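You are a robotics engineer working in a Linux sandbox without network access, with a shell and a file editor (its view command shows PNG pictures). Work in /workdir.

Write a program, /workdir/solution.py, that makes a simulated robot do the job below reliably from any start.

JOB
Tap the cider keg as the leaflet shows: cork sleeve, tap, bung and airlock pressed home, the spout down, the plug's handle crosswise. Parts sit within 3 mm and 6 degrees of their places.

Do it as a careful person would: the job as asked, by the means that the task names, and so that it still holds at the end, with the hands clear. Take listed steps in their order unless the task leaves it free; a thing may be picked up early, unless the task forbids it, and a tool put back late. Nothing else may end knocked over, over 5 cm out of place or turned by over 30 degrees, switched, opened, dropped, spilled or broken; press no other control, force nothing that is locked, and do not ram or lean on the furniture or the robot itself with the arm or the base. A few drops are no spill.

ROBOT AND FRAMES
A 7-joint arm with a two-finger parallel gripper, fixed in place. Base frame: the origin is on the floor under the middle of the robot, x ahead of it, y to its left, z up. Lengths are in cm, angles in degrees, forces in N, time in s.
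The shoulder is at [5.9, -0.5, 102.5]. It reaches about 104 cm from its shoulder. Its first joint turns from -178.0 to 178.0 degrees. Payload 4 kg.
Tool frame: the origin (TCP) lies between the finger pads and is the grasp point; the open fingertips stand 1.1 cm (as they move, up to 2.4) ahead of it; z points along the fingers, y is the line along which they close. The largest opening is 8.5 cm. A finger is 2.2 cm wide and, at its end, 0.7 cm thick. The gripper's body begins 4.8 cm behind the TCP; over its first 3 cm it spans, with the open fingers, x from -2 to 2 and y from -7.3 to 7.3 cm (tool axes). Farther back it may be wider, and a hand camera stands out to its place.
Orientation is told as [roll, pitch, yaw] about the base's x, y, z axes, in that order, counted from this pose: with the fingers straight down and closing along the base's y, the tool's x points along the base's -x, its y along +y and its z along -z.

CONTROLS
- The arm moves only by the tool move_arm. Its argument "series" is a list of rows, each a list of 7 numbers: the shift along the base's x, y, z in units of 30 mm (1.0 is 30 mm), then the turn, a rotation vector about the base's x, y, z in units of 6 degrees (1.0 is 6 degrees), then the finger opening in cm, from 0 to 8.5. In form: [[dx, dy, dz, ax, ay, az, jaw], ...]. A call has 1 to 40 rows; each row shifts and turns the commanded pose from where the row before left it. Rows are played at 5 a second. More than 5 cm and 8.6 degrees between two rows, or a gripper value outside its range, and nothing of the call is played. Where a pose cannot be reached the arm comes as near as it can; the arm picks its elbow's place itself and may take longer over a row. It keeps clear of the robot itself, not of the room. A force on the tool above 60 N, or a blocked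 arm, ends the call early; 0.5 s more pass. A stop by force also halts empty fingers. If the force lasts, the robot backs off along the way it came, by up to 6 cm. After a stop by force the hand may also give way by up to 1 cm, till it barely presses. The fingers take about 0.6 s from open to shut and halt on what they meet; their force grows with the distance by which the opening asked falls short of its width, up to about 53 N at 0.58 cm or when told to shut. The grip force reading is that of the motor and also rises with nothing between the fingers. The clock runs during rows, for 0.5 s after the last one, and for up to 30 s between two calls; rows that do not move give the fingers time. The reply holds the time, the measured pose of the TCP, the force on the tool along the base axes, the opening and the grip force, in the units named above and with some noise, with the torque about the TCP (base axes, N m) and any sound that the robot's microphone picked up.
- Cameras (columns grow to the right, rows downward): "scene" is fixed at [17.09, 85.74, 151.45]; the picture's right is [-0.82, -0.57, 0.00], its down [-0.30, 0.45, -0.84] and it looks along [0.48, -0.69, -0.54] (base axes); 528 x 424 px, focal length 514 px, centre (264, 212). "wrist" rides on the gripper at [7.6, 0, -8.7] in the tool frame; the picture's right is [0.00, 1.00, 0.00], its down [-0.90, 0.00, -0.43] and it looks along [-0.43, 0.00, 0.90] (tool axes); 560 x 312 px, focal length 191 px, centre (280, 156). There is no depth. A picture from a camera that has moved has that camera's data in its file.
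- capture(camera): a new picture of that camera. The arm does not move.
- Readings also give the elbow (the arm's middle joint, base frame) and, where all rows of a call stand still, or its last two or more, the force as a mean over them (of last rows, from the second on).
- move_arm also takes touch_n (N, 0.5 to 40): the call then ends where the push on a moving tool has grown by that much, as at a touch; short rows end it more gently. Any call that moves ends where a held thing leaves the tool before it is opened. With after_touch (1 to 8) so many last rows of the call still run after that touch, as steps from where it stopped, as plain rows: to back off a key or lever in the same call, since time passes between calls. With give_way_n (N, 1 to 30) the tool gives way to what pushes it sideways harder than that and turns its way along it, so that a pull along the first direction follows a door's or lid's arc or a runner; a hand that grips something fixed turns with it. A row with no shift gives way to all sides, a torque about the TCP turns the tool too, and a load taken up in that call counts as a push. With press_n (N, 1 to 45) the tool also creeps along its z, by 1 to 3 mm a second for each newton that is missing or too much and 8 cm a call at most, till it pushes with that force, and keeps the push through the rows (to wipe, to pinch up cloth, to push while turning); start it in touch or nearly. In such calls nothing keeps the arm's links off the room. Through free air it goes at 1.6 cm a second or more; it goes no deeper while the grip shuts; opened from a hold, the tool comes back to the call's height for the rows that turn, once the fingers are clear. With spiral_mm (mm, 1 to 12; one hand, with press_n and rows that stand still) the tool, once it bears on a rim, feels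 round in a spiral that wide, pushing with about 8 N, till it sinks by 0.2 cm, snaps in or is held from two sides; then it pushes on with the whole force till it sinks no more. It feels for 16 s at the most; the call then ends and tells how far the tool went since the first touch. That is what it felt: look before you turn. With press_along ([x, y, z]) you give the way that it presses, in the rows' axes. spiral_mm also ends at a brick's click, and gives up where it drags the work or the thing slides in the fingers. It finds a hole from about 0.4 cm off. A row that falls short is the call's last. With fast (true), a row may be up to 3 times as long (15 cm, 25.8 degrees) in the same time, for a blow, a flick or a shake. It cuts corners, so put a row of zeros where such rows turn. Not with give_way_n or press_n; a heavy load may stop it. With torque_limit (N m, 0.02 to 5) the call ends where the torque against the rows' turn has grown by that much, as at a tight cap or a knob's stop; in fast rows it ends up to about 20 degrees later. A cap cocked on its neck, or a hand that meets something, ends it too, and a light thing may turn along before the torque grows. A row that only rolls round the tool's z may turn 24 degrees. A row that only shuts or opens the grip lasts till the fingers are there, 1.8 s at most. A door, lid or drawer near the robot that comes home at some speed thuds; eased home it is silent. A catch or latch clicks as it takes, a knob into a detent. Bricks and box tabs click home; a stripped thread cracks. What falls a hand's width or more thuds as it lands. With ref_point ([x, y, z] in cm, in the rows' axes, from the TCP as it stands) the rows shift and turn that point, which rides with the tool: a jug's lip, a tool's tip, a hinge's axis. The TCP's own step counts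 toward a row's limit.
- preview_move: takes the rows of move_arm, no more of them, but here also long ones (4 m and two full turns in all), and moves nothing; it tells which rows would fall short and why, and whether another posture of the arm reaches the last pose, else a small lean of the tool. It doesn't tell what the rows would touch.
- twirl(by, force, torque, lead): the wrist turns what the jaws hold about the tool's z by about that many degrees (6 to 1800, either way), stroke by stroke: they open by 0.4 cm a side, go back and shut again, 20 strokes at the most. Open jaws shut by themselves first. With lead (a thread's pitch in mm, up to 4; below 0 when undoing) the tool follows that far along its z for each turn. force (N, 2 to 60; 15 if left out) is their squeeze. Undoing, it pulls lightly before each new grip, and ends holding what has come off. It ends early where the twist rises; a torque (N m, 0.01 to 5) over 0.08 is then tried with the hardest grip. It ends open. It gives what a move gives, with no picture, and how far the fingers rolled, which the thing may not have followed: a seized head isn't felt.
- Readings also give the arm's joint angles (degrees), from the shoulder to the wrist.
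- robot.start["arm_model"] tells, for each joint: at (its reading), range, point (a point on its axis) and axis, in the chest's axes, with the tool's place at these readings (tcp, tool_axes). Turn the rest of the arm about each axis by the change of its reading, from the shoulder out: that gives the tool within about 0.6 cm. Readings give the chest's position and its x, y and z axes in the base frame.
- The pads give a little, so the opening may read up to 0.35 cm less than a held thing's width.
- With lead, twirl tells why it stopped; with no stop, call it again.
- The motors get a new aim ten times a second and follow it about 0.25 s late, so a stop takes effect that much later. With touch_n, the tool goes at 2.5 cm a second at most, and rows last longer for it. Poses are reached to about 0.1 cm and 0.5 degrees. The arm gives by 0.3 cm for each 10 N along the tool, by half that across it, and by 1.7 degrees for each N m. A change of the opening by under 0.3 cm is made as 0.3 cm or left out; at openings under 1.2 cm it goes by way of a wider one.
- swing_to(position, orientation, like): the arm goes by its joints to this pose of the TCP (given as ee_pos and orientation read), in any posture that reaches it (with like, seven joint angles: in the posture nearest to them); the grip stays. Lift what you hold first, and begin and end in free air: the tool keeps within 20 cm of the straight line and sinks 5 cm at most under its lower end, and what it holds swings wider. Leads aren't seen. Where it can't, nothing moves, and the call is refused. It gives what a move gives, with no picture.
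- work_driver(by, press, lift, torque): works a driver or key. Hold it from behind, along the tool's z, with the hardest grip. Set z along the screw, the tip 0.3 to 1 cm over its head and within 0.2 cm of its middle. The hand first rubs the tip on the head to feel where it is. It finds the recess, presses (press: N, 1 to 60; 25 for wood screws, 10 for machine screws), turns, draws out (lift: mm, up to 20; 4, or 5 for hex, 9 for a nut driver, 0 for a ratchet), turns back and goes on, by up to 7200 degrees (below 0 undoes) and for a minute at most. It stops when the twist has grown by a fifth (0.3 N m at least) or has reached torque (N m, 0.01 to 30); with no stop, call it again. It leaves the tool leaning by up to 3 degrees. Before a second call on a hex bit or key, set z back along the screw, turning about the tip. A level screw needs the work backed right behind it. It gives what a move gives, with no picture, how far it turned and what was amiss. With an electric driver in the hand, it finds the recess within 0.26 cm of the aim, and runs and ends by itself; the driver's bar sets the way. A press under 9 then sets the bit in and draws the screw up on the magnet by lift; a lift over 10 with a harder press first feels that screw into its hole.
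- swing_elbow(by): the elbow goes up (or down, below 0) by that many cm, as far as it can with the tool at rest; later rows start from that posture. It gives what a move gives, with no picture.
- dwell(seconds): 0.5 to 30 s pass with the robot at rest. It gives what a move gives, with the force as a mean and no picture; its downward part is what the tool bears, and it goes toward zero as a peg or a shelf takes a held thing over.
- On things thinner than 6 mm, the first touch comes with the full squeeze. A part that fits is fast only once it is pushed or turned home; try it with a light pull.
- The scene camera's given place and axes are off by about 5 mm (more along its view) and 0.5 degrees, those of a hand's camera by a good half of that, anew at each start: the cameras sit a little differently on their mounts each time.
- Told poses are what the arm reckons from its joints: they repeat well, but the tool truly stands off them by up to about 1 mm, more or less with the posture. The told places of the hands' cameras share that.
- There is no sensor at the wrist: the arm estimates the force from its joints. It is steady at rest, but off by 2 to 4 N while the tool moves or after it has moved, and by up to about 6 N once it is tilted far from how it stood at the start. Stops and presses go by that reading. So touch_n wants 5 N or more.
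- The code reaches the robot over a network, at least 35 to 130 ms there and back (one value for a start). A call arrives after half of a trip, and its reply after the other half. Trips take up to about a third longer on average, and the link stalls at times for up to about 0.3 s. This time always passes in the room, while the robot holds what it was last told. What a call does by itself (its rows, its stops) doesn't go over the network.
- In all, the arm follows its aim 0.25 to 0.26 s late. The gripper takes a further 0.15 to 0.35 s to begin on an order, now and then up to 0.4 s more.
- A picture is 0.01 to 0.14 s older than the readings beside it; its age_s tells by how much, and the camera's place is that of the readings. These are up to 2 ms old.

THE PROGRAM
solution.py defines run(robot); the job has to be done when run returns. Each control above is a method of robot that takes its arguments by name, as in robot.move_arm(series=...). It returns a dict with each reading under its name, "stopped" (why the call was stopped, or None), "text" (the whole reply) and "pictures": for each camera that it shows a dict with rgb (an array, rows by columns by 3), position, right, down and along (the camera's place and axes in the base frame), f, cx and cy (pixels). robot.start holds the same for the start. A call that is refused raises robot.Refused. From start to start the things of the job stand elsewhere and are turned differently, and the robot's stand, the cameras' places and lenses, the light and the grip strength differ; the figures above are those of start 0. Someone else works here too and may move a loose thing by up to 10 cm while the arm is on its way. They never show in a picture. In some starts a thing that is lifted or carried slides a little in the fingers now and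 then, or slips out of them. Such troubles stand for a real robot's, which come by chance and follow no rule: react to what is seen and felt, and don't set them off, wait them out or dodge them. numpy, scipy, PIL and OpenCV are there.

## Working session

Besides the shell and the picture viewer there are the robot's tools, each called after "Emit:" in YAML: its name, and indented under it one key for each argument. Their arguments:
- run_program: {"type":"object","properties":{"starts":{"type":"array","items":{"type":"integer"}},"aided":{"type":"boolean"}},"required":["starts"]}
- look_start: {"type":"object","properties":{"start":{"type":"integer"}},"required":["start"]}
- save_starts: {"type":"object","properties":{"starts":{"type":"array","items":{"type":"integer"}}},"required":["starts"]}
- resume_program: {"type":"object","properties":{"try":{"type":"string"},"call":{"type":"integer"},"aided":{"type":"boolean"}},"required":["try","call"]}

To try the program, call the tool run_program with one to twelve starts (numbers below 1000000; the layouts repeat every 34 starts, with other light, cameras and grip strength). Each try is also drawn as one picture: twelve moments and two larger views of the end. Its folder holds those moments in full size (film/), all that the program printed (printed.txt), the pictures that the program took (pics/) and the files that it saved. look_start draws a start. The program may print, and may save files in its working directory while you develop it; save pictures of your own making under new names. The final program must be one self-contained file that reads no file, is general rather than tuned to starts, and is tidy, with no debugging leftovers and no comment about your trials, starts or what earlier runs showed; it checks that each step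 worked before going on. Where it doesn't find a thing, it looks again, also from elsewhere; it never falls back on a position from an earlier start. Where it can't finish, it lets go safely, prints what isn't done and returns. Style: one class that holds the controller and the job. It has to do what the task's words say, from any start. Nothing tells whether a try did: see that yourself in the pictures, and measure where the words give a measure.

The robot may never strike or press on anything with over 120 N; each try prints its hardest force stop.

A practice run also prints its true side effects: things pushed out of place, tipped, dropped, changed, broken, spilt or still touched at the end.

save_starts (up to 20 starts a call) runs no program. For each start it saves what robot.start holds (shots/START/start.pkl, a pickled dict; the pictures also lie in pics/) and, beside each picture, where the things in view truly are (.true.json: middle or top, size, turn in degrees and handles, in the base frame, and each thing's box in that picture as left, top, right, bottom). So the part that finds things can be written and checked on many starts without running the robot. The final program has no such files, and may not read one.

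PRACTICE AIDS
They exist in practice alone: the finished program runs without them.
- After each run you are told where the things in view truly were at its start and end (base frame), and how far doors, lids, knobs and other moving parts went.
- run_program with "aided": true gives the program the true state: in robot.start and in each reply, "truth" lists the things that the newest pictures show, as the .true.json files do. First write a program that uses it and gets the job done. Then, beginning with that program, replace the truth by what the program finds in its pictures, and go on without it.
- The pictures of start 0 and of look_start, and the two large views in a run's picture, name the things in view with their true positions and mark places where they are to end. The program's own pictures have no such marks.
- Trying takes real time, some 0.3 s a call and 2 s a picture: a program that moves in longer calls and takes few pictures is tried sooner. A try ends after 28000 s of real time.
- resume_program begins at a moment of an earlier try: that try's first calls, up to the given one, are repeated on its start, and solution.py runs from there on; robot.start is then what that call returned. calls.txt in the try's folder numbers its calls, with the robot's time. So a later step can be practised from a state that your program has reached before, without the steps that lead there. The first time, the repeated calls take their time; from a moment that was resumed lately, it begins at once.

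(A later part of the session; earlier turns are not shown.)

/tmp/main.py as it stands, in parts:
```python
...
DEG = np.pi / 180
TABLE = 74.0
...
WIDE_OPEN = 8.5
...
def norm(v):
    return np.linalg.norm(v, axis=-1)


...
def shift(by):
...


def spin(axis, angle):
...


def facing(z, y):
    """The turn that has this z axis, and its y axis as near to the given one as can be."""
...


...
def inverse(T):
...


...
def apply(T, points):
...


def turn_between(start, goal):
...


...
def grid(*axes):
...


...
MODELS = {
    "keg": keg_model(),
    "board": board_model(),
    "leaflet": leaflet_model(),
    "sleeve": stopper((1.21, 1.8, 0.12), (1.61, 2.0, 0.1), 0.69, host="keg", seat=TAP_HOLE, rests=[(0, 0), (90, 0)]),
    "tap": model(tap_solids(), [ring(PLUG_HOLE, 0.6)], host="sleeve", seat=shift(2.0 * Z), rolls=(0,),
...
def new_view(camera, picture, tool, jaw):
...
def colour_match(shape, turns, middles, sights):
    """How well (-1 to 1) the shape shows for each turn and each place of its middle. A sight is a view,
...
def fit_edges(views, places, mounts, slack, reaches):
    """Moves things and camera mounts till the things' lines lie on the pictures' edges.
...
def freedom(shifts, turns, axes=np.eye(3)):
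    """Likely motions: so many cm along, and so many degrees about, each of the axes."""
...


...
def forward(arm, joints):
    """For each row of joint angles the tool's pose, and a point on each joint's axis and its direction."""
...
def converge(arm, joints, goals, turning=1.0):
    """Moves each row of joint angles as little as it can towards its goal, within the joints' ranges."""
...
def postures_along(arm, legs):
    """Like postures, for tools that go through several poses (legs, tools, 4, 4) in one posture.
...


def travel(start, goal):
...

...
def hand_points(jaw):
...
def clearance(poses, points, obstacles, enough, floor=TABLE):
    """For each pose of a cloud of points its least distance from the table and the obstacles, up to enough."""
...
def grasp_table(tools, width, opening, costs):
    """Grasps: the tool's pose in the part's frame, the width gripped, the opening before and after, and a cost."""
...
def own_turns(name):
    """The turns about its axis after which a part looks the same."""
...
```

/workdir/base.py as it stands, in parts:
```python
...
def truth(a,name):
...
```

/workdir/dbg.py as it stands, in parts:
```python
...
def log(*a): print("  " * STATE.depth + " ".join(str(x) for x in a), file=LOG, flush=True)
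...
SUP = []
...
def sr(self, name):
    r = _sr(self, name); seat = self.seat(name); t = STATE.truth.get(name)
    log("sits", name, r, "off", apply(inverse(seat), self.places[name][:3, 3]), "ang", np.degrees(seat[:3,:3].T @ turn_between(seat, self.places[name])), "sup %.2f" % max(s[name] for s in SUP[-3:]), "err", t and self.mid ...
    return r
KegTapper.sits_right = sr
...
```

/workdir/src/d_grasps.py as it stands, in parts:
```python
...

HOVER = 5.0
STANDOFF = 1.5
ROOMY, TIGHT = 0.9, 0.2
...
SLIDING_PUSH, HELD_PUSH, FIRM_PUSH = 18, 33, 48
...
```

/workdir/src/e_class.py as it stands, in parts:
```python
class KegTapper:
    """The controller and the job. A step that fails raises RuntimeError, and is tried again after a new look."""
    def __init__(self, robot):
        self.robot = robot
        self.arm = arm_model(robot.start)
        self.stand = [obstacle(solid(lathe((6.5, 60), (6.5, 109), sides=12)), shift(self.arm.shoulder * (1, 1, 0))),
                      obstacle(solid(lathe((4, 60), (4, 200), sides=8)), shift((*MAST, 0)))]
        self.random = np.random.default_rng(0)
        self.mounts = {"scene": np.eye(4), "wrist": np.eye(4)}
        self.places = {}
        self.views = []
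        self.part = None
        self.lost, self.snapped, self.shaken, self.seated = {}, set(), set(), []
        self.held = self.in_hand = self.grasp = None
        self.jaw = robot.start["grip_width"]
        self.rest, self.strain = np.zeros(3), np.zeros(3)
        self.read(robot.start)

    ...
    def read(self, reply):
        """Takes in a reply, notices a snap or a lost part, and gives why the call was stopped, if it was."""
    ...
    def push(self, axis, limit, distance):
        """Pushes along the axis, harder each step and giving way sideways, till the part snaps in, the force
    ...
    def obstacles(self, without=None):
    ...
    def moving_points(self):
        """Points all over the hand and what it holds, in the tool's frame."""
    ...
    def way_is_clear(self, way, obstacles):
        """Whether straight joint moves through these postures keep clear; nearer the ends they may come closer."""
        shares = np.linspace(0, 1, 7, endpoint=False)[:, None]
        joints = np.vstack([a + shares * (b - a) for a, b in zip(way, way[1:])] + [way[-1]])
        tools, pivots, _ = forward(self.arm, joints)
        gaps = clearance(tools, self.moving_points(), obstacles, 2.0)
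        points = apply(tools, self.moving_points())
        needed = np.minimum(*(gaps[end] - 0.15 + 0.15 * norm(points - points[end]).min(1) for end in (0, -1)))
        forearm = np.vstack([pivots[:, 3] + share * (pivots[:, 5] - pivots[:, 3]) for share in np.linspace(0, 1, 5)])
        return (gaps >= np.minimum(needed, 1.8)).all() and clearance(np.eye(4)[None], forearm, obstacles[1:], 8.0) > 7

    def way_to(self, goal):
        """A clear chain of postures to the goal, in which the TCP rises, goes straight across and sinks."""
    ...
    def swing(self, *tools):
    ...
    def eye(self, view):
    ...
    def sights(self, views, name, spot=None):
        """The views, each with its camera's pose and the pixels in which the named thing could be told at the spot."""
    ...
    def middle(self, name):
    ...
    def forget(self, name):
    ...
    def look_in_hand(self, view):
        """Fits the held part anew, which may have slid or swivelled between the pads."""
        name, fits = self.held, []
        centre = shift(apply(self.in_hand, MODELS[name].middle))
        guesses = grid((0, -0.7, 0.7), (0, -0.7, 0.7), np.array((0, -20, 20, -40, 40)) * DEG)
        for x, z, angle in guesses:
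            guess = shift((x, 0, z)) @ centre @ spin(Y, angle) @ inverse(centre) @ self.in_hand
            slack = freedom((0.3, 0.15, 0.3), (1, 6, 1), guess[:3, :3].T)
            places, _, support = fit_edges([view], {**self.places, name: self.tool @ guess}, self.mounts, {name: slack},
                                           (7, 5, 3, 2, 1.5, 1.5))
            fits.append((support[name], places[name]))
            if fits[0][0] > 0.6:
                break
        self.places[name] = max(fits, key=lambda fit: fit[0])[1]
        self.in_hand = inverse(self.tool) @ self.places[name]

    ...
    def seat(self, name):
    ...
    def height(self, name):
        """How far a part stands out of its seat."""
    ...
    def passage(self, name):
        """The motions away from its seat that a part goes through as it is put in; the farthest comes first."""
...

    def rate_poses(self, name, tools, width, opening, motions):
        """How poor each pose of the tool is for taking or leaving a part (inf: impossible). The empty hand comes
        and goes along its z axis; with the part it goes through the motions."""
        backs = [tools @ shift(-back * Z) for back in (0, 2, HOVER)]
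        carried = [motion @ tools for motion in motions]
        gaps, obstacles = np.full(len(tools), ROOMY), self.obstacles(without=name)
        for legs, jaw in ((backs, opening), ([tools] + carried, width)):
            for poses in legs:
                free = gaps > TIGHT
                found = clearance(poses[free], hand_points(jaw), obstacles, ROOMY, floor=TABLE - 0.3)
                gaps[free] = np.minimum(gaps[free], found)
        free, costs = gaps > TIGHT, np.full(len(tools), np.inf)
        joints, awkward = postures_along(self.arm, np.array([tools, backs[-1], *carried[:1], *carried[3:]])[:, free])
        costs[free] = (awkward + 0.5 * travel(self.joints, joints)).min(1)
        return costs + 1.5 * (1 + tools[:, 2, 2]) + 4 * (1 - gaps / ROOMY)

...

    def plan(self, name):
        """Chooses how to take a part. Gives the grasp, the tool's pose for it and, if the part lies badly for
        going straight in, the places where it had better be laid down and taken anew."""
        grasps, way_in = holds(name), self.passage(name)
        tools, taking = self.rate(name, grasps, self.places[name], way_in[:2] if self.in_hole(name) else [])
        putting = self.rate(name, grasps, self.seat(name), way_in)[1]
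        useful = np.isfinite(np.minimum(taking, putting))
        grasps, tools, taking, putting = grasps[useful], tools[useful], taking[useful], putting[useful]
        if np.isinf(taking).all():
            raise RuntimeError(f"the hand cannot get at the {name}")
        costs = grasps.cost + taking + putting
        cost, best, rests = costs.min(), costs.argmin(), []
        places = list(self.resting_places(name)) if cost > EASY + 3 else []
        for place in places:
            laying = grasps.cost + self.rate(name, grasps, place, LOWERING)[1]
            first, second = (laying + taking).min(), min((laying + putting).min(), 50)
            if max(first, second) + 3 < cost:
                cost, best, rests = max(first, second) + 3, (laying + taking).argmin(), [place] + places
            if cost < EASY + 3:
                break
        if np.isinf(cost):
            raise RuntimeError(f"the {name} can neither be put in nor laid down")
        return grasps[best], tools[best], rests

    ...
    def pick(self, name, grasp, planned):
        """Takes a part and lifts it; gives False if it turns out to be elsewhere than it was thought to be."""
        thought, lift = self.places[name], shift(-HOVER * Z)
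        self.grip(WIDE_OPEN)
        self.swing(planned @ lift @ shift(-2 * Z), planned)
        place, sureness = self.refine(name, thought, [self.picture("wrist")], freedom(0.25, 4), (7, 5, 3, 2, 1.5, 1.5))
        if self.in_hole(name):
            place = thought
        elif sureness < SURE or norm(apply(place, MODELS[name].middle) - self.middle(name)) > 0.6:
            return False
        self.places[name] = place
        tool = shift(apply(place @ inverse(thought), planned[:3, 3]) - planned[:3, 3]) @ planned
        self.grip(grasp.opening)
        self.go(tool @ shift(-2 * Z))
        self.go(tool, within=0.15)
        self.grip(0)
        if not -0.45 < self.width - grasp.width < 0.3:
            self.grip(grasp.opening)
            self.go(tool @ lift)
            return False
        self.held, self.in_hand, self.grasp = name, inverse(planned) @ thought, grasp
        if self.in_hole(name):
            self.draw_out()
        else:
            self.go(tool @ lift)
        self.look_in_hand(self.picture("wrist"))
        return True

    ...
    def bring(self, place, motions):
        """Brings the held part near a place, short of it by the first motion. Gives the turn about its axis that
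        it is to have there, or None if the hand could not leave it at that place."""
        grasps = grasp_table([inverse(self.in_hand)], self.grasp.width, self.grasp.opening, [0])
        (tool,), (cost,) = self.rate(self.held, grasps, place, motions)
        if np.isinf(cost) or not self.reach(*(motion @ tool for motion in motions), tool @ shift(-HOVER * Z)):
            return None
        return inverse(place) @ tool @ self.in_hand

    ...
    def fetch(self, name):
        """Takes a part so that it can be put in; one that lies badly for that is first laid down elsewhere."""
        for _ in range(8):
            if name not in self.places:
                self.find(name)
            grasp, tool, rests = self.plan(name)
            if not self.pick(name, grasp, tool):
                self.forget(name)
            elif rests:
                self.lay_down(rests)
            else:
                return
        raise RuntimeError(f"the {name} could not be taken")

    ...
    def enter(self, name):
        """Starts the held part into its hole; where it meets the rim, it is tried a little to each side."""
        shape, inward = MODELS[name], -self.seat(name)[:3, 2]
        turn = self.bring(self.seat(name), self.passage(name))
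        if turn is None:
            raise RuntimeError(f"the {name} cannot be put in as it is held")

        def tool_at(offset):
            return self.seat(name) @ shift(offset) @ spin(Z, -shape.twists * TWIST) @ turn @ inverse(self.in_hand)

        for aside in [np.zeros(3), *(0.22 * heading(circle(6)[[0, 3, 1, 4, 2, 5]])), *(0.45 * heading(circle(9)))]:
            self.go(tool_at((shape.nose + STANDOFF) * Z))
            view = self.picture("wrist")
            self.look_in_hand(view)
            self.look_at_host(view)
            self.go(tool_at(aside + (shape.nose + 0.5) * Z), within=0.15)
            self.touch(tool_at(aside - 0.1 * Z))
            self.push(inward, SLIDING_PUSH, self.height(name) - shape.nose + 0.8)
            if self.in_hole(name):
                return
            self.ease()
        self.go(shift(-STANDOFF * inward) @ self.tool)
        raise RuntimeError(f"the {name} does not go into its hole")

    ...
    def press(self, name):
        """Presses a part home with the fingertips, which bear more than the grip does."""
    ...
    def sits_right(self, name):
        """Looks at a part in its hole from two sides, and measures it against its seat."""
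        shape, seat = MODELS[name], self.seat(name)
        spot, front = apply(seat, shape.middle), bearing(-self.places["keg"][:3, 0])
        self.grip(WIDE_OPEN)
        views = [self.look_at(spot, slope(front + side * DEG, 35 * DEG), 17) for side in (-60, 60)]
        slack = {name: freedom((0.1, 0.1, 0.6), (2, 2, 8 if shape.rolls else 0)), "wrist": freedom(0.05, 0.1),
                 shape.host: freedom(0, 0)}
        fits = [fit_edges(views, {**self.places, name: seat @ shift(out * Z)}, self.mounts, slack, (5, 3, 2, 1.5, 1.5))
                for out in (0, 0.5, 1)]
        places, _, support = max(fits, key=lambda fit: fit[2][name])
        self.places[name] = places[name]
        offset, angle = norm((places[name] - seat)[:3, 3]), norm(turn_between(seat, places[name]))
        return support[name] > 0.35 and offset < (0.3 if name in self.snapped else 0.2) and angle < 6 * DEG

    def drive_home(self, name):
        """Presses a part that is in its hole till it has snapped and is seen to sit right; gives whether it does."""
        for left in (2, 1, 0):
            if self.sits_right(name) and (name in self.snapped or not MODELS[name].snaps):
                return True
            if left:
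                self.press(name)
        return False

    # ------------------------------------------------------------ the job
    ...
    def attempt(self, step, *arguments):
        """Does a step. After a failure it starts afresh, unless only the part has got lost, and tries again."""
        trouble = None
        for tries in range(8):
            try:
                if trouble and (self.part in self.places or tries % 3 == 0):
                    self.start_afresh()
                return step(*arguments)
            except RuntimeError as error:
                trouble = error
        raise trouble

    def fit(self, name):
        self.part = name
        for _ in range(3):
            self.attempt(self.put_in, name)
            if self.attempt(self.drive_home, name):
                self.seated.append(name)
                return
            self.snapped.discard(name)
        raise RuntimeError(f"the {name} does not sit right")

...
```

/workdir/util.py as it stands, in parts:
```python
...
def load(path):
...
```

View /workdir/runs/026_start42/film.png

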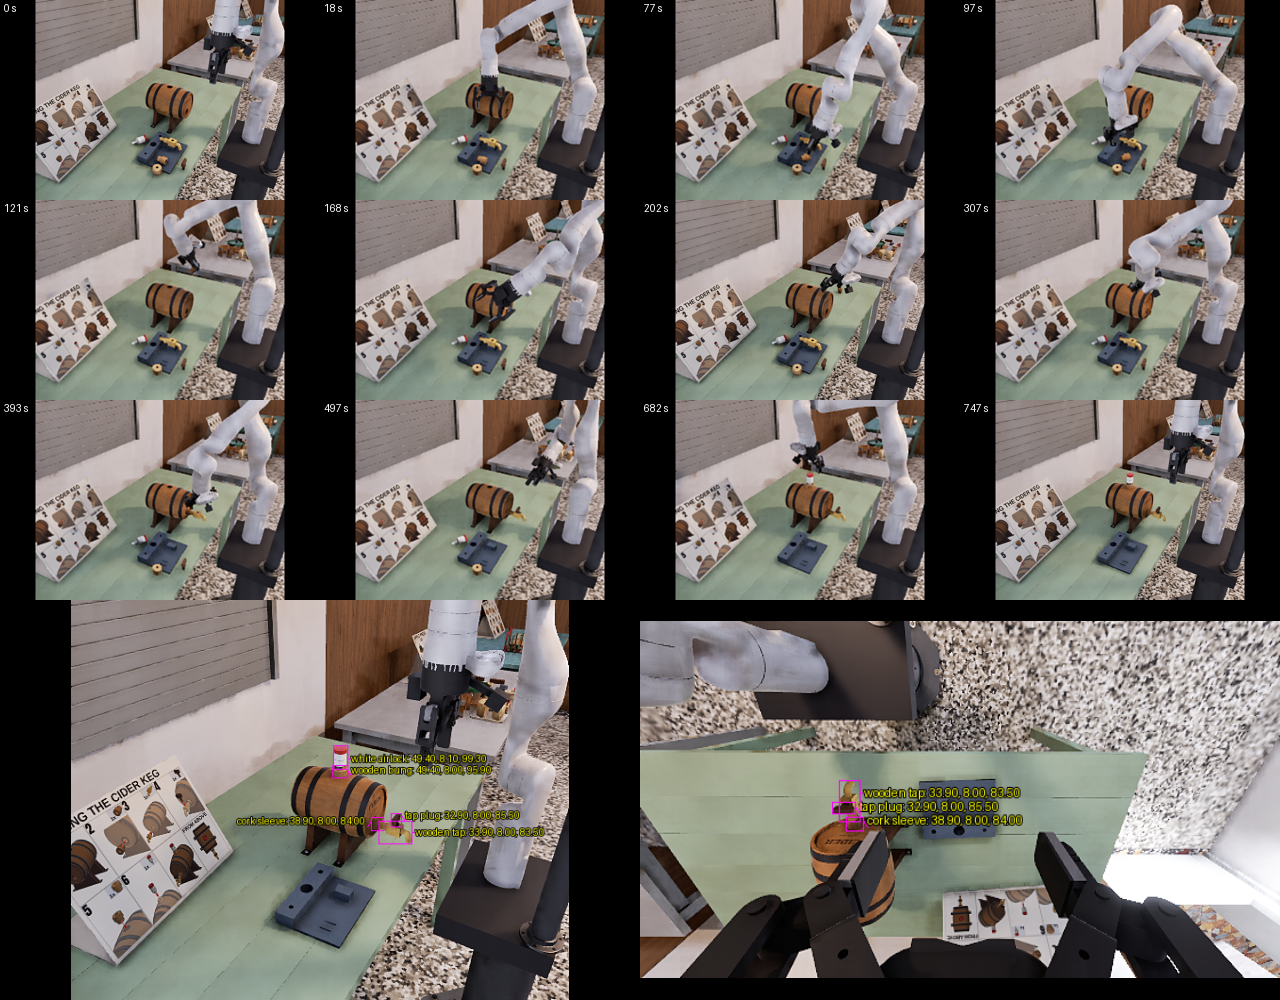

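```bash
cat > /tmp/replay.py <<'EOF'
from lib import *
def state(run,j):
    A=pickle.load(open(f'/workdir/runs/{run}/all.pkl','rb')); s=A['shots'][j]
    class R:
        start=A['start']; Refused=KeyError
    k=KegTapper(R()); k.places=dict(s['places']); k.mounts=s['mounts']; k.tool=s['tool']; k.joints=s['joints']; k.width=s['width']; k.held=s['held']; k.in_hand=s['in_hand']; k.seated=list(s['seated'])
    V=[new_view(x['camera'],x['picture'],x['tool'],x['width']) for x in A['shots'][1:6]]; k.views=V; k.picture=lambda c: V[-1]
    k.swing_step=lambda j: True
    return k,A
EOF
cd /tmp && grep -n "picture\|RAISE\|plan" /workdir/runs/026_start1/log.txt | sed -n '/airlock/,$p' | head -24 | cut -c1-150; cat > t_a.py <<'EOF'
from replay import *
k,A=state('026_start42',12); k.in_hand=A['shots'][13]['in_hand']
G=grasp_table([inverse(k.in_hand)],3.22,4.62,[0]); name='sleeve'
tools=(k.seat(name)@own_turns(name)@G.tool[0]); ob=k.obstacles(without=name); M=k.passage(name)
g=np.array([clearance(p,hand_points(j),ob,1) for p,j in [(tools@shift(-b*Z),4.62) for b in (0,2,5)]+[(m@tools,3.22) for m in M]])
ik=postures_along(k.arm,[tools,tools@shift(-5*Z),M[0]@tools])[1].min(1)
for i in range(24):
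    if np.isfinite(ik[i]): print(i,tools[i,:3,2],g[:,i],ik[i].round(1))
k,A=state('026_start42',15); print('b',k.tool[:3,2],np.degrees(k.joints),clearance(k.tool[None],k.moving_points(),k.obstacles(),2))
tools,piv,_=forward(k.arm,k.joints[None]); print(piv[0,[3,5]])
EOF
OMP_NUM_THREADS=1 python t_a.py
```

```text
600:      plan airlock w3.3 o4.7 c0.4 z [-0.14 -0.22 -0.97] rests 0 [] cpu 11
602:        RAISE there is no clear way for the arm
603:      RAISE there is no clear way for the arm
604:    RAISE there is no clear way for the arm
610:      #547 picture scene no 84
611:      #554 picture wrist no 85
612:      #562 picture wrist no 86
613:      #566 picture wrist no 87
614:      #571 picture wrist no 88
615:      #572 picture scene no 89
622:      plan airlock w3.3 o4.7 c0.2 z [-0.04 -0.24 -0.97] rests 0 [] cpu 10
624:        RAISE there is no clear way for the arm
625:      RAISE there is no clear way for the arm
626:    RAISE there is no clear way for the arm
632:      #574 picture scene no 90
633:      #577 picture wrist no 91
634:      #581 picture wrist no 92
635:      #586 picture wrist no 93
636:      #592 picture wrist no 94
637:      #593 picture scene no 95
644:      plan airlock w3.3 o4.7 c0.4 z [-0.1  -0.22 -0.97] rests 0 [] cpu 10
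646:        #599 picture wrist no 96
653:        #606 picture wrist no 97
660:      #616 picture wrist no 98
0 [ 0.25 -0.97 -0.  ] [-0.01  0.08  0.22 -0.12  0.3  -0.2 ] 0.1
1 [ 0.25 -0.94  0.25] [-3.01 -3.51 -4.26 -3.01 -3.01 -3.01] 0.3
2 [ 0.25 -0.84  0.48] [-10.24 -11.21 -12.66 -10.24 -10.24 -10.24] 0.7
3 [ 0.25 -0.69  0.68] [-16.09 -17.46 -19.51 -16.09 -16.09 -16.09] 2.3
9 [0.25 0.68 0.69] [-16.14 -17.51 -19.56 -16.14 -16.14 -16.14] 0.5
10 [0.25 0.84 0.48] [-10.3  -11.27 -12.73 -10.3  -10.3  -10.3 ] 0.1
11 [0.25 0.93 0.25] [-3.09 -3.59 -4.34 -3.09 -3.09 -3.09] 0.1
12 [0.25 0.97 0.  ] [-0.    0.5   1.    1.    0.85 -0.2 ] 0.1
13 [ 0.25  0.94 -0.25] [-0.    0.5   1.    1.    0.85 -0.03] 0.4
14 [ 0.25  0.84 -0.48] [-0.    0.5   1.    1.    0.85 -0.15] 1.5
19 [ 0.25 -0.25 -0.94] [-0.09  0.77  1.    1.    0.2  -0.35] 1.4
20 [ 0.25 -0.48 -0.84] [0.06 0.64 1.   1.   0.64 0.  ] 0.3
21 [ 0.25 -0.68 -0.69] [-0.01  0.53  1.    1.    0.85 -0.03] 0.1
22 [ 0.25 -0.84 -0.48] [-0.01  0.49  1.    1.    0.85 -0.1 ] 0.1
23 [ 0.25 -0.94 -0.25] [-0.01  0.49  1.    1.    0.85 -0.08] 0.1
b [-0.61 -0.76 -0.23] [  -3.8   81.9   -1.2   53.  -124.5 -104.1   36.3] [1.16]
[[ 47.54  -3.3  108.42]
 [ 69.83  -3.62  86.25]]
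```

```bash
cd /tmp && cat > t_a.py <<'EOF'
from replay import *
k,A=state('026_start1',90); k.width=8.5
g,tool,r=k.plan('airlock'); T=tool@shift(-7*Z); print(mt(T), k.middle('airlock'))
print('gap',clearance(np.array([T,tool@shift(-5*Z)]),k.moving_points(),k.obstacles(),3))
(joints,),(costs,)=postures_along(k.arm,np.array([T,tool])[:,None]); print(np.degrees(k.joints))
for i in np.argsort(costs+travel(k.joints,joints))[:40]:
    if np.isinf(costs[i]): break
    j=converge(k.arm,joints[[i]],T[None])[0]; tl,piv,_=forward(k.arm,j[None]); fa=np.vstack([piv[:,3]+s*(piv[:,5]-piv[:,3]) for s in np.linspace(0,1,5)])
    t0=time.time(); w=k.way_to(j)
    print(np.degrees(j).round(),costs[i].round(1),clearance(np.eye(4)[None],fa,k.obstacles()[1:],8.),w and len(w),'%.1f'%(time.time()-t0))
EOF
OMP_NUM_THREADS=1 python t_a.py | head -30
```

```text
[ 34.63  58.38  83.89 130.68 109.1  -15.96] [33.83 53.92 75.68]
gap [3. 3.]
[ 47.9   2.2  -9.8 117.6  34.9  63.6  75.5]
```

```bash
cd /tmp && cat >> t_a.py <<'EOF'
for L in ([tool,tool@shift(-5*Z)],[tool@shift(-5*Z),tool],[T,tool],[T],[tool]):
    (joints,),(costs,)=postures_along(k.arm,np.array(L)[:,None]); print(np.isfinite(costs).sum(), np.degrees(joints[costs.argmin()]).round(), costs.min())
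EOF
OMP_NUM_THREADS=1 python t_a.py | tail -5; python -c "
import pickle;print(pickle.load(open('/workdir/runs/026_start1/all.pkl','rb'))['start']['arm_model']['range'])"
```

```text
31 [65. 73. -0. 32.  4. 89. 14.] 0.12559410734458226
31 [65. 74. -0. 20.  4. 99. 14.] 0.12559410734458226
0 [ 70.  80.  76.  12. -69. 110.  22.] inf
0 [ 70.  80.  76.  12. -69. 110.  22.] inf
31 [65. 73. -0. 32.  4. 89. 14.] 0.0
[[-175.0, 175.0], [-126.0, 126.0], [-175.0, 175.0], [2.0, 145.0], [-175.0, 175.0], [-117.0, 117.0], [-175.0, 175.0]]
```

```bash
cd /tmp && OMP_NUM_THREADS=1 python show.py 026_start1 plug 18 25 36 50 51 && cat > t_b.py <<'EOF'
from replay import *
import main
for run in ['026_start0','026_start1','026_start41','026_start42']:
    A=pickle.load(open(f'/workdir/runs/{run}/all.pkl','rb')); out={}
    for j,s in enumerate(A['shots']):
        if s['held'] and s['camera']=='wrist':
            v=new_view('wrist',s['picture'],s['tool'],s['width']); name=s['held']; g=s['in_hand']
            pl,_,sup=fit_edges([v],{**s['places'],name:s['tool']@g},s['mounts'],{name:freedom((0.3,0.15,0.3),(1,6,1),g[:3,:3].T)},(7,5,3,2,1.5,1.5))
            out.setdefault(name,[]).append(round(sup[name],2))
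    print(run,{k:(len(v),float(min(v)),float(np.median(v))) for k,v in out.items()})
EOF
OMP_NUM_THREADS=1 python t_b.py
```

```text
026_start0 {'sleeve': (2, 0.8, 0.81), 'tap': (2, 0.64, 0.65), 'plug': (2, 0.74, 0.75), 'bung': (2, 0.67, 0.7250000000000001), 'airlock': (2, 0.88, 0.885)}
026_start1 {'sleeve': (2, 0.79, 0.8049999999999999), 'tap': (2, 0.57, 0.575), 'plug': (30, 0.54, 0.68), 'bung': (2, 0.71, 0.755), 'airlock': (2, 0.83, 0.86)}
026_start41 {'sleeve': (2, 0.68, 0.6950000000000001), 'tap': (2, 0.54, 0.56), 'plug': (26, 0.61, 0.77), 'bung': (2, 0.62, 0.7), 'airlock': (2, 0.71, 0.725)}
026_start42 {'sleeve': (4, 0.77, 0.835), 'tap': (2, 0.59, 0.595), 'plug': (2, 0.67, 0.7150000000000001), 'bung': (2, 0.76, 0.8200000000000001), 'airlock': (5, 0.78, 0.81)}
```

View /tmp/o.png

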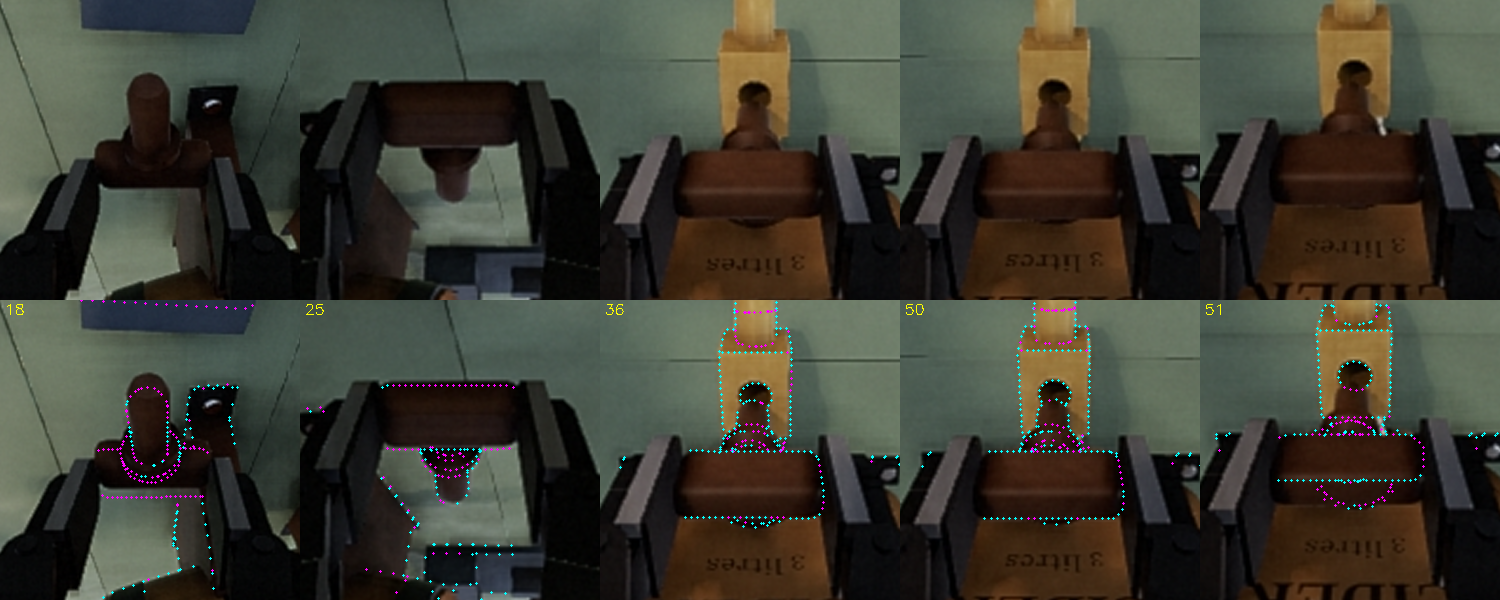

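```bash
cd /tmp && cat > t_b.py <<'EOF'
from replay import *
from multiprocessing import Pool
def job(a):
    run,j=a; k,A=state(run,j); s=A['shots'][j]; name=s['held']; v=new_view('wrist',s['picture'],s['tool'],s['width'])
    rng=np.random.default_rng(j); R=(7,5,3,2,1.5,1.5); m=MODELS[name].middle
    def fit(g):
        pl,_,sup=fit_edges([v],{**k.places,name:k.tool@g},k.mounts,{name:freedom((0.3,0.15,0.3),(1,6,1),g[:3,:3].T)},R)
        mid=apply(pl[name],[m]); col=colour_match(MODELS[name],pl[name][None],mid,k.sights([v],name,mid[0])).item()
        return inverse(k.tool)@pl[name],sup[name],col
    ref,s0,c0=fit(s['in_hand']); out=[]
    for size in (0,1):
        d=rng.uniform(-1,1,3)*(0.9,0.9,30*DEG)*size
        c=shift(apply(ref,m)); base=shift((d[0],0,d[1]))@c@spin(Y,d[2])@inverse(c)@ref; c=shift(apply(base,m)); F=[]
        for x,z,an in grid((0,-.7,.7),(0,-.7,.7),np.radians((0,-20,20,-40,40))):
            T,sp,co=fit(shift((x,0,z))@c@spin(Y,an)@inverse(c)@base)
            nose=(0,0,-MODELS[name].nose)
            F.append((sp,co,norm(apply(T,nose)-apply(ref,nose)),np.degrees(np.arccos(min(1,T[:3,2]@ref[:3,2]))),norm(apply(T,m)-apply(base,m)),np.degrees(np.arccos(min(1,T[:3,2]@base[:3,2])))))
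        out.append(np.array(F))
    return run,j,name,out
if __name__=='__main__':
    J=[]
    for run in ['026_start0','026_start1','026_start41','026_start42']:
        A=pickle.load(open(f'/workdir/runs/{run}/all.pkl','rb')); I=[j for j,s in enumerate(A['shots']) if s['held'] and s['camera']=='wrist']
        P=[j for j in I if A['shots'][j]['held']=='plug']; J+=[(run,j) for j in I if j not in P or P.index(j)%4==0 or j==51]
    with Pool(2) as p: R=p.map(job,J)
    pickle.dump(R,open('/tmp/inhand.pkl','wb')); print(len(R))
EOF
OMP_NUM_THREADS=1 timeout 570 python t_b.py && cat > t_c.py <<'EOF'
import pickle,numpy as np
R=pickle.load(open('/tmp/inhand.pkl','rb'))
for wc,pen,thr in [(0,0,.6),(0,0,9),(1,0,9),(1,.03,9),(1,.06,9),(.5,.03,9),(1,.03,.6),(1,.03,.66),(1,.03,.72)]:
    bad=[[],[]]; n=0
    for run,j,name,out in R:
        for i,F in enumerate(out):
            sc=(F[:,0]+wc*F[:,1])/(1+wc); b=0 if sc[0]>thr else (sc-pen*(F[:,4]+F[:,5]/20)).argmax(); n+=sc[0]<=thr and i==0
            if F[b,2]>.25 or F[b,3]>5: bad[i].append(f'{name[:3]}{j}:{F[b,2]:.1f}/{F[b,3]:.0f}')
    print(wc,pen,thr,'searched',n,bad[0],len(bad[1]),bad[1][:9])
for name in ('sleeve','tap','plug','bung','airlock'): print(name,np.round([(o[0][0,:2].mean()) for r,j,n,o in R if n==name],2))
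EOF
python t_c.py
```

```text
54
0 0 0.6 searched 8 ['plu51:2.5/40'] 10 ['air29:1.0/15', 'plu39:0.8/16', 'plu51:1.0/19', 'air98:0.8/4', 'plu18:1.0/8', 'plu22:0.7/14', 'plu30:0.5/12', 'air72:0.8/2', 'air43:0.4/5']
0 0 9 searched 54 ['plu47:0.3/4', 'plu51:2.5/40', 'plu18:0.3/4'] 3 ['plu47:2.0/30', 'plu51:1.0/19', 'plu18:0.3/6']
1 0 9 searched 54 ['plu47:2.5/40', 'plu51:2.5/40', 'plu18:0.3/4'] 3 ['plu47:2.0/30', 'plu51:2.2/22', 'plu18:0.3/6']
1 0.03 9 searched 54 ['plu18:0.3/4'] 4 ['plu39:0.9/16', 'plu47:2.0/30', 'plu51:1.6/24', 'plu18:0.3/6']
1 0.06 9 searched 54 ['plu18:0.3/4'] 7 ['plu17:0.8/5', 'plu39:0.9/16', 'plu47:2.0/30', 'plu51:1.6/24', 'plu73:0.7/10', 'plu18:0.3/6', 'plu34:0.5/11']
0.5 0.03 9 searched 54 ['plu47:0.3/4', 'plu18:0.3/4'] 3 ['plu47:2.0/30', 'plu51:1.6/24', 'plu18:0.3/6']
1 0.03 0.6 searched 34 [] 4 ['plu39:0.9/16', 'plu47:2.0/30', 'plu51:1.6/24', 'plu18:0.3/6']
1 0.03 0.66 searched 45 ['plu18:0.3/4'] 4 ['plu39:0.9/16', 'plu47:2.0/30', 'plu51:1.6/24', 'plu18:0.3/6']
1 0.03 0.72 searched 53 ['plu18:0.3/4'] 4 ['plu39:0.9/16', 'plu47:2.0/30', 'plu51:1.6/24', 'plu18:0.3/6']
sleeve [0.6  0.41 0.61 0.42 0.54 0.39 0.69 0.56 0.58 0.38]
tap [0.65 0.65 0.59 0.56 0.56 0.55 0.56 0.54]
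plug [0.72 0.68 0.68 0.44 0.42 0.41 0.36 0.37 0.42 0.62 0.45 0.45 0.45 0.42
 0.63 0.4  0.65]
bung [0.71 0.43 0.72 0.49 0.71 0.38 0.76 0.48]
airlock [0.64 0.65 0.66 0.64 0.66 0.44 0.65 0.45 0.43 0.46 0.43]
```

```bash
cd /tmp && sed -i 's/^for wc,pen,thr in .*/for wc,pen,thr in [(0,.02,9),(0,.04,9),(0,.06,9),(0,.04,.7),(0,.04,.75),(0,.04,.8)]:/; /^for name in/d' t_c.py && python t_c.py
```

```text
0 0.02 9 searched 54 ['plu47:0.3/4', 'plu18:0.3/4'] 3 ['plu47:2.0/30', 'plu51:2.1/29', 'plu18:0.3/6']
0 0.04 9 searched 54 ['plu47:0.3/4', 'plu18:0.3/4'] 3 ['plu47:2.0/30', 'plu51:2.1/29', 'plu18:0.3/6']
0 0.06 9 searched 54 ['plu47:0.3/4', 'plu18:0.3/4'] 4 ['plu39:0.9/16', 'plu47:2.0/30', 'plu51:1.6/24', 'plu18:0.3/6']
0 0.04 0.7 searched 17 ['plu47:0.3/4'] 6 ['plu39:0.8/16', 'plu47:2.0/30', 'plu51:2.1/29', 'air98:0.8/4', 'plu18:0.3/6', 'air47:0.3/3']
0 0.04 0.75 searched 25 ['plu47:0.3/4', 'plu18:0.3/4'] 4 ['plu47:2.0/30', 'plu51:2.1/29', 'plu18:0.3/6', 'air47:0.3/3']
0 0.04 0.8 searched 37 ['plu47:0.3/4', 'plu18:0.3/4'] 3 ['plu47:2.0/30', 'plu51:2.1/29', 'plu18:0.3/6']
```

```bash
cd /workdir && python - <<'EOF'
def sub(s,a,b):
    assert s.count(a)==1,(s.count(a),a); return s.replace(a,b)
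p='src/d_grasps.py'; s=open(p).read()
s=sub(s,"HOVER = 5.0","HOVER = 6.0")
open(p,'w').write(s)
p='src/e_class.py'; s=open(p).read()
s=sub(s,'''        tools, pivots, _ = forward(self.arm, joints)
''','''        tools, pivots, axes = forward(self.arm, joints)
''')
s=sub(s,'''        forearm = np.vstack([pivots[:, 3] + share * (pivots[:, 5] - pivots[:, 3]) for share in np.linspace(0, 1, 5)])
        return (gaps >= np.minimum(needed, 1.8)).all() and clearance(np.eye(4)[None], forearm, obstacles[1:], 8.0) > 7
''','''        forearms = shift(pivots[:, 3]) @ facing(pivots[:, 5] - pivots[:, 3], axes[:, 3])
        room = clearance(forearms, np.linspace(0 * Z, self.arm.fore * Z, 9), obstacles[1:], 7.5)
        return (gaps >= np.minimum(needed, 1.8)).all() and room.min() > room[0] - 0.5
''')
s=sub(s,'''        name, fits = self.held, []
        centre = shift(apply(self.in_hand, MODELS[name].middle))
        guesses = grid((0, -0.7, 0.7), (0, -0.7, 0.7), np.array((0, -20, 20, -40, 40)) * DEG)
        for x, z, angle in guesses:
''','''        name, fits = self.held, []
        centre = shift(apply(self.in_hand, MODELS[name].middle))
        for x, z, angle in grid((0, -0.7, 0.7), (0, -0.7, 0.7), np.radians((0, -20, 20, -40, 40))):
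''')
s=sub(s,'''            fits.append((support[name], places[name]))
            if fits[0][0] > 0.6:
''','''            slid = norm(apply(places[name], MODELS[name].middle) - self.middle(name))
            swivelled = norm(turn_between(self.places[name], places[name]))
            fits.append((support[name] - 0.04 * slid - 0.12 * swivelled, places[name]))
            if fits[0][0] > 0.77:
''')
a=s.index("    def rate_poses"); b=s.index("    def plan(")
s=s[:a]+'''    def rate_poses(self, name, tools, jaws, motions, least):
        """How poor each pose of the tool is for taking or leaving a part; inf where it is out of reach or has less
        than the least gap. The empty hand comes and goes along its z axis, and makes the motions with the part."""
        hovering, carried = tools @ shift(-HOVER * Z), [motion @ tools for motion in motions]
        gaps, obstacles = np.full(len(tools), ROOMY), self.obstacles(without=name)
        for legs, jaw in zip(([tools, *carried], [tools, tools @ shift(-2.5 * Z)], [hovering]), (*jaws, WIDE_OPEN)):
            for poses in legs:
                free = gaps > least
                found = clearance(poses[free], hand_points(jaw), obstacles, ROOMY, floor=TABLE - 0.3)
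                gaps[free] = np.minimum(gaps[free], found)
        free, costs = gaps > least, np.full(len(tools), np.inf)
        joints, awkward = postures_along(self.arm, np.array([tools, hovering, *carried[:1], *carried[3:]])[:, free])
        costs[free] = (awkward + 0.5 * travel(self.joints, joints)).min(1)
        return costs + 1.5 * (1 + tools[:, 2, 2]) + 4 * (1 - gaps / ROOMY)

    def rate(self, name, grasps, place, motions, least=TIGHT):
        """For each grasp the best pose of the tool at a part's place, and how poor it is."""
        tools = place @ own_turns(name)[:, None] @ grasps.tool
        costs = np.zeros(tools.shape[:2])
        for jaws in set(zip(grasps.width, grasps.opening)):
            alike = (grasps.width == jaws[0]) & (grasps.opening == jaws[1])
            poses = tools[:, alike].reshape(-1, 4, 4)
            costs[:, alike] = self.rate_poses(name, poses, jaws, motions, least).reshape(len(tools), -1)
        return tools[costs.argmin(0), np.arange(len(grasps))], costs.min(0)

'''+s[b:]
s=sub(s,'''        putting = self.rate(name, grasps, self.seat(name), way_in)[1]
''','''        taking += sum(norm(turn_between(tools, tool)) < 20 * DEG for tool in self.tried)
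        putting = self.rate(name, grasps, self.seat(name), way_in)[1]
''')
s=sub(s,'''            grasp, tool, rests = self.plan(name)
''','''            grasp, tool, rests = self.plan(name)
            self.tried.append(tool)
''')
s=sub(s,"        self.part = name\n        for _ in range(3):","        self.part, self.tried = name, []\n        for _ in range(3):")
s=sub(s,"        self.part = None\n","        self.part, self.tried = None, []\n")
s=sub(s,"self.swing(planned @ lift @ shift(-2 * Z), planned)","self.swing(planned @ lift, planned)")
s=sub(s,"self.rate(self.held, grasps, place, motions)","self.rate(self.held, grasps, place, motions, least=-0.15)")
s=sub(s,'''            self.push(inward, SLIDING_PUSH, self.height(name) - shape.nose + 0.8)
''','''            self.push(inward, SLIDING_PUSH, self.height(name) - shape.nose + 0.8)
            if self.height(name) < shape.nose - 0.15:
                self.push(inward, HELD_PUSH, self.height(name) - shape.nose + 0.8)
''')
s=sub(s,'''        return support[name] > 0.35 and offset < (0.3 if name in self.snapped else 0.2) and angle < 6 * DEG
''','''        if support[name] < 0.35 and name not in self.snapped:
            self.forget(name)
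        return support[name] > 0.35 and offset < (0.3 if name in self.snapped else 0.2) and angle < 6 * DEG
''')
s=sub(s,'''            if left:
                self.press(name)
        return False
''','''            if not left or name not in self.places:
                return False
            self.press(name)
''')
s=sub(s,"(self.part in self.places or tries % 3 == 0)","(self.part in self.places or tries > 1)")
open(p,'w').write(s)
p='dbg.py'; s=open(p).read()
s=sub(s,'''t = STATE.truth.get(name)
    log("sits"''','''t = STATE.truth.get(name)
    if name not in self.places: log("sits", name, "GONE", SUP[-3:]); return r
    log("sits"''')
open(p,'w').write(s)
EOF
./build.sh dbg.py; cd /tmp && OMP_NUM_THREADS=1 timeout 570 python t_plan.py 1 5 7 8 11 22 23 28 29 | cut -c1-200
```

```text
 1 49s sle 6.5 w3.2 l15 | tap 3.9 w2.6 l0 | plu 11.1 w4.0s l26 =>95 5.9 w4.0 l20 =>0 1.8 w4.0 l0 | bun 4.3 w4.0 l2 | air 2.4 w3.3 l14
 5 38s sle 7.0 w3.2 l15 | tap 2.2 w2.6 l15 | plu 1.6 w4.0 l1 | bun 8.0 w4.0 l30 | air 6.2 w3.3 l24
 7 49s sle 6.7 w3.2 l14 | tap 4.0 w2.6 l2 | plu 9.6 w1.1s l27 =>90 12.4 w1.1s l47 =>0 1.8 w4.0 l0 | bun 4.3 w4.0 l1 | air 2.0 w3.3 l32
 8 31s sle 7.6 w3.2 l15 | tap 5.1 w2.6 l0 | plu 2.1 w4.0 l0 | bun 4.3 w4.0 l1 | air 2.2 w3.3 l15
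11 30s sle 7.1 w3.2 l15 | tap 4.2 w2.6 l0 | plu 1.9 w4.0 l1 | bun 4.4 w4.0 l2 | air 10.9 w3.3s l29
22 30s sle 7.4 w3.2 l15 | tap 5.3 w2.6 l2 | plu 2.1 w4.0 l1 | bun 4.2 w4.0 l1 | air 7.8 w3.3 l32
23 35s sle 7.8 w3.2 l16 | tap 5.0 w2.6 l1 | plu 2.1 w4.0 l0 | bun 1.7 w4.0 l14 =>90 7.6 w4.0 l60 | air 2.2 w3.3 l29
28 41s sle 6.5 w3.2 l14 | tap 4.2 w2.6 l15 | plu 2.4 w4.0 l14 | bun 3.6 w4.0 l35 =>90 8.5 w4.0 l30 | air 2.2 w3.3 l15
29 36s sle 6.2 w3.2 l13 | tap 2.3 w2.6 l15 | plu 1.6 w4.0 l15 | bun 5.6 w4.0 l14 | air 11.7 w3.3s l17
```

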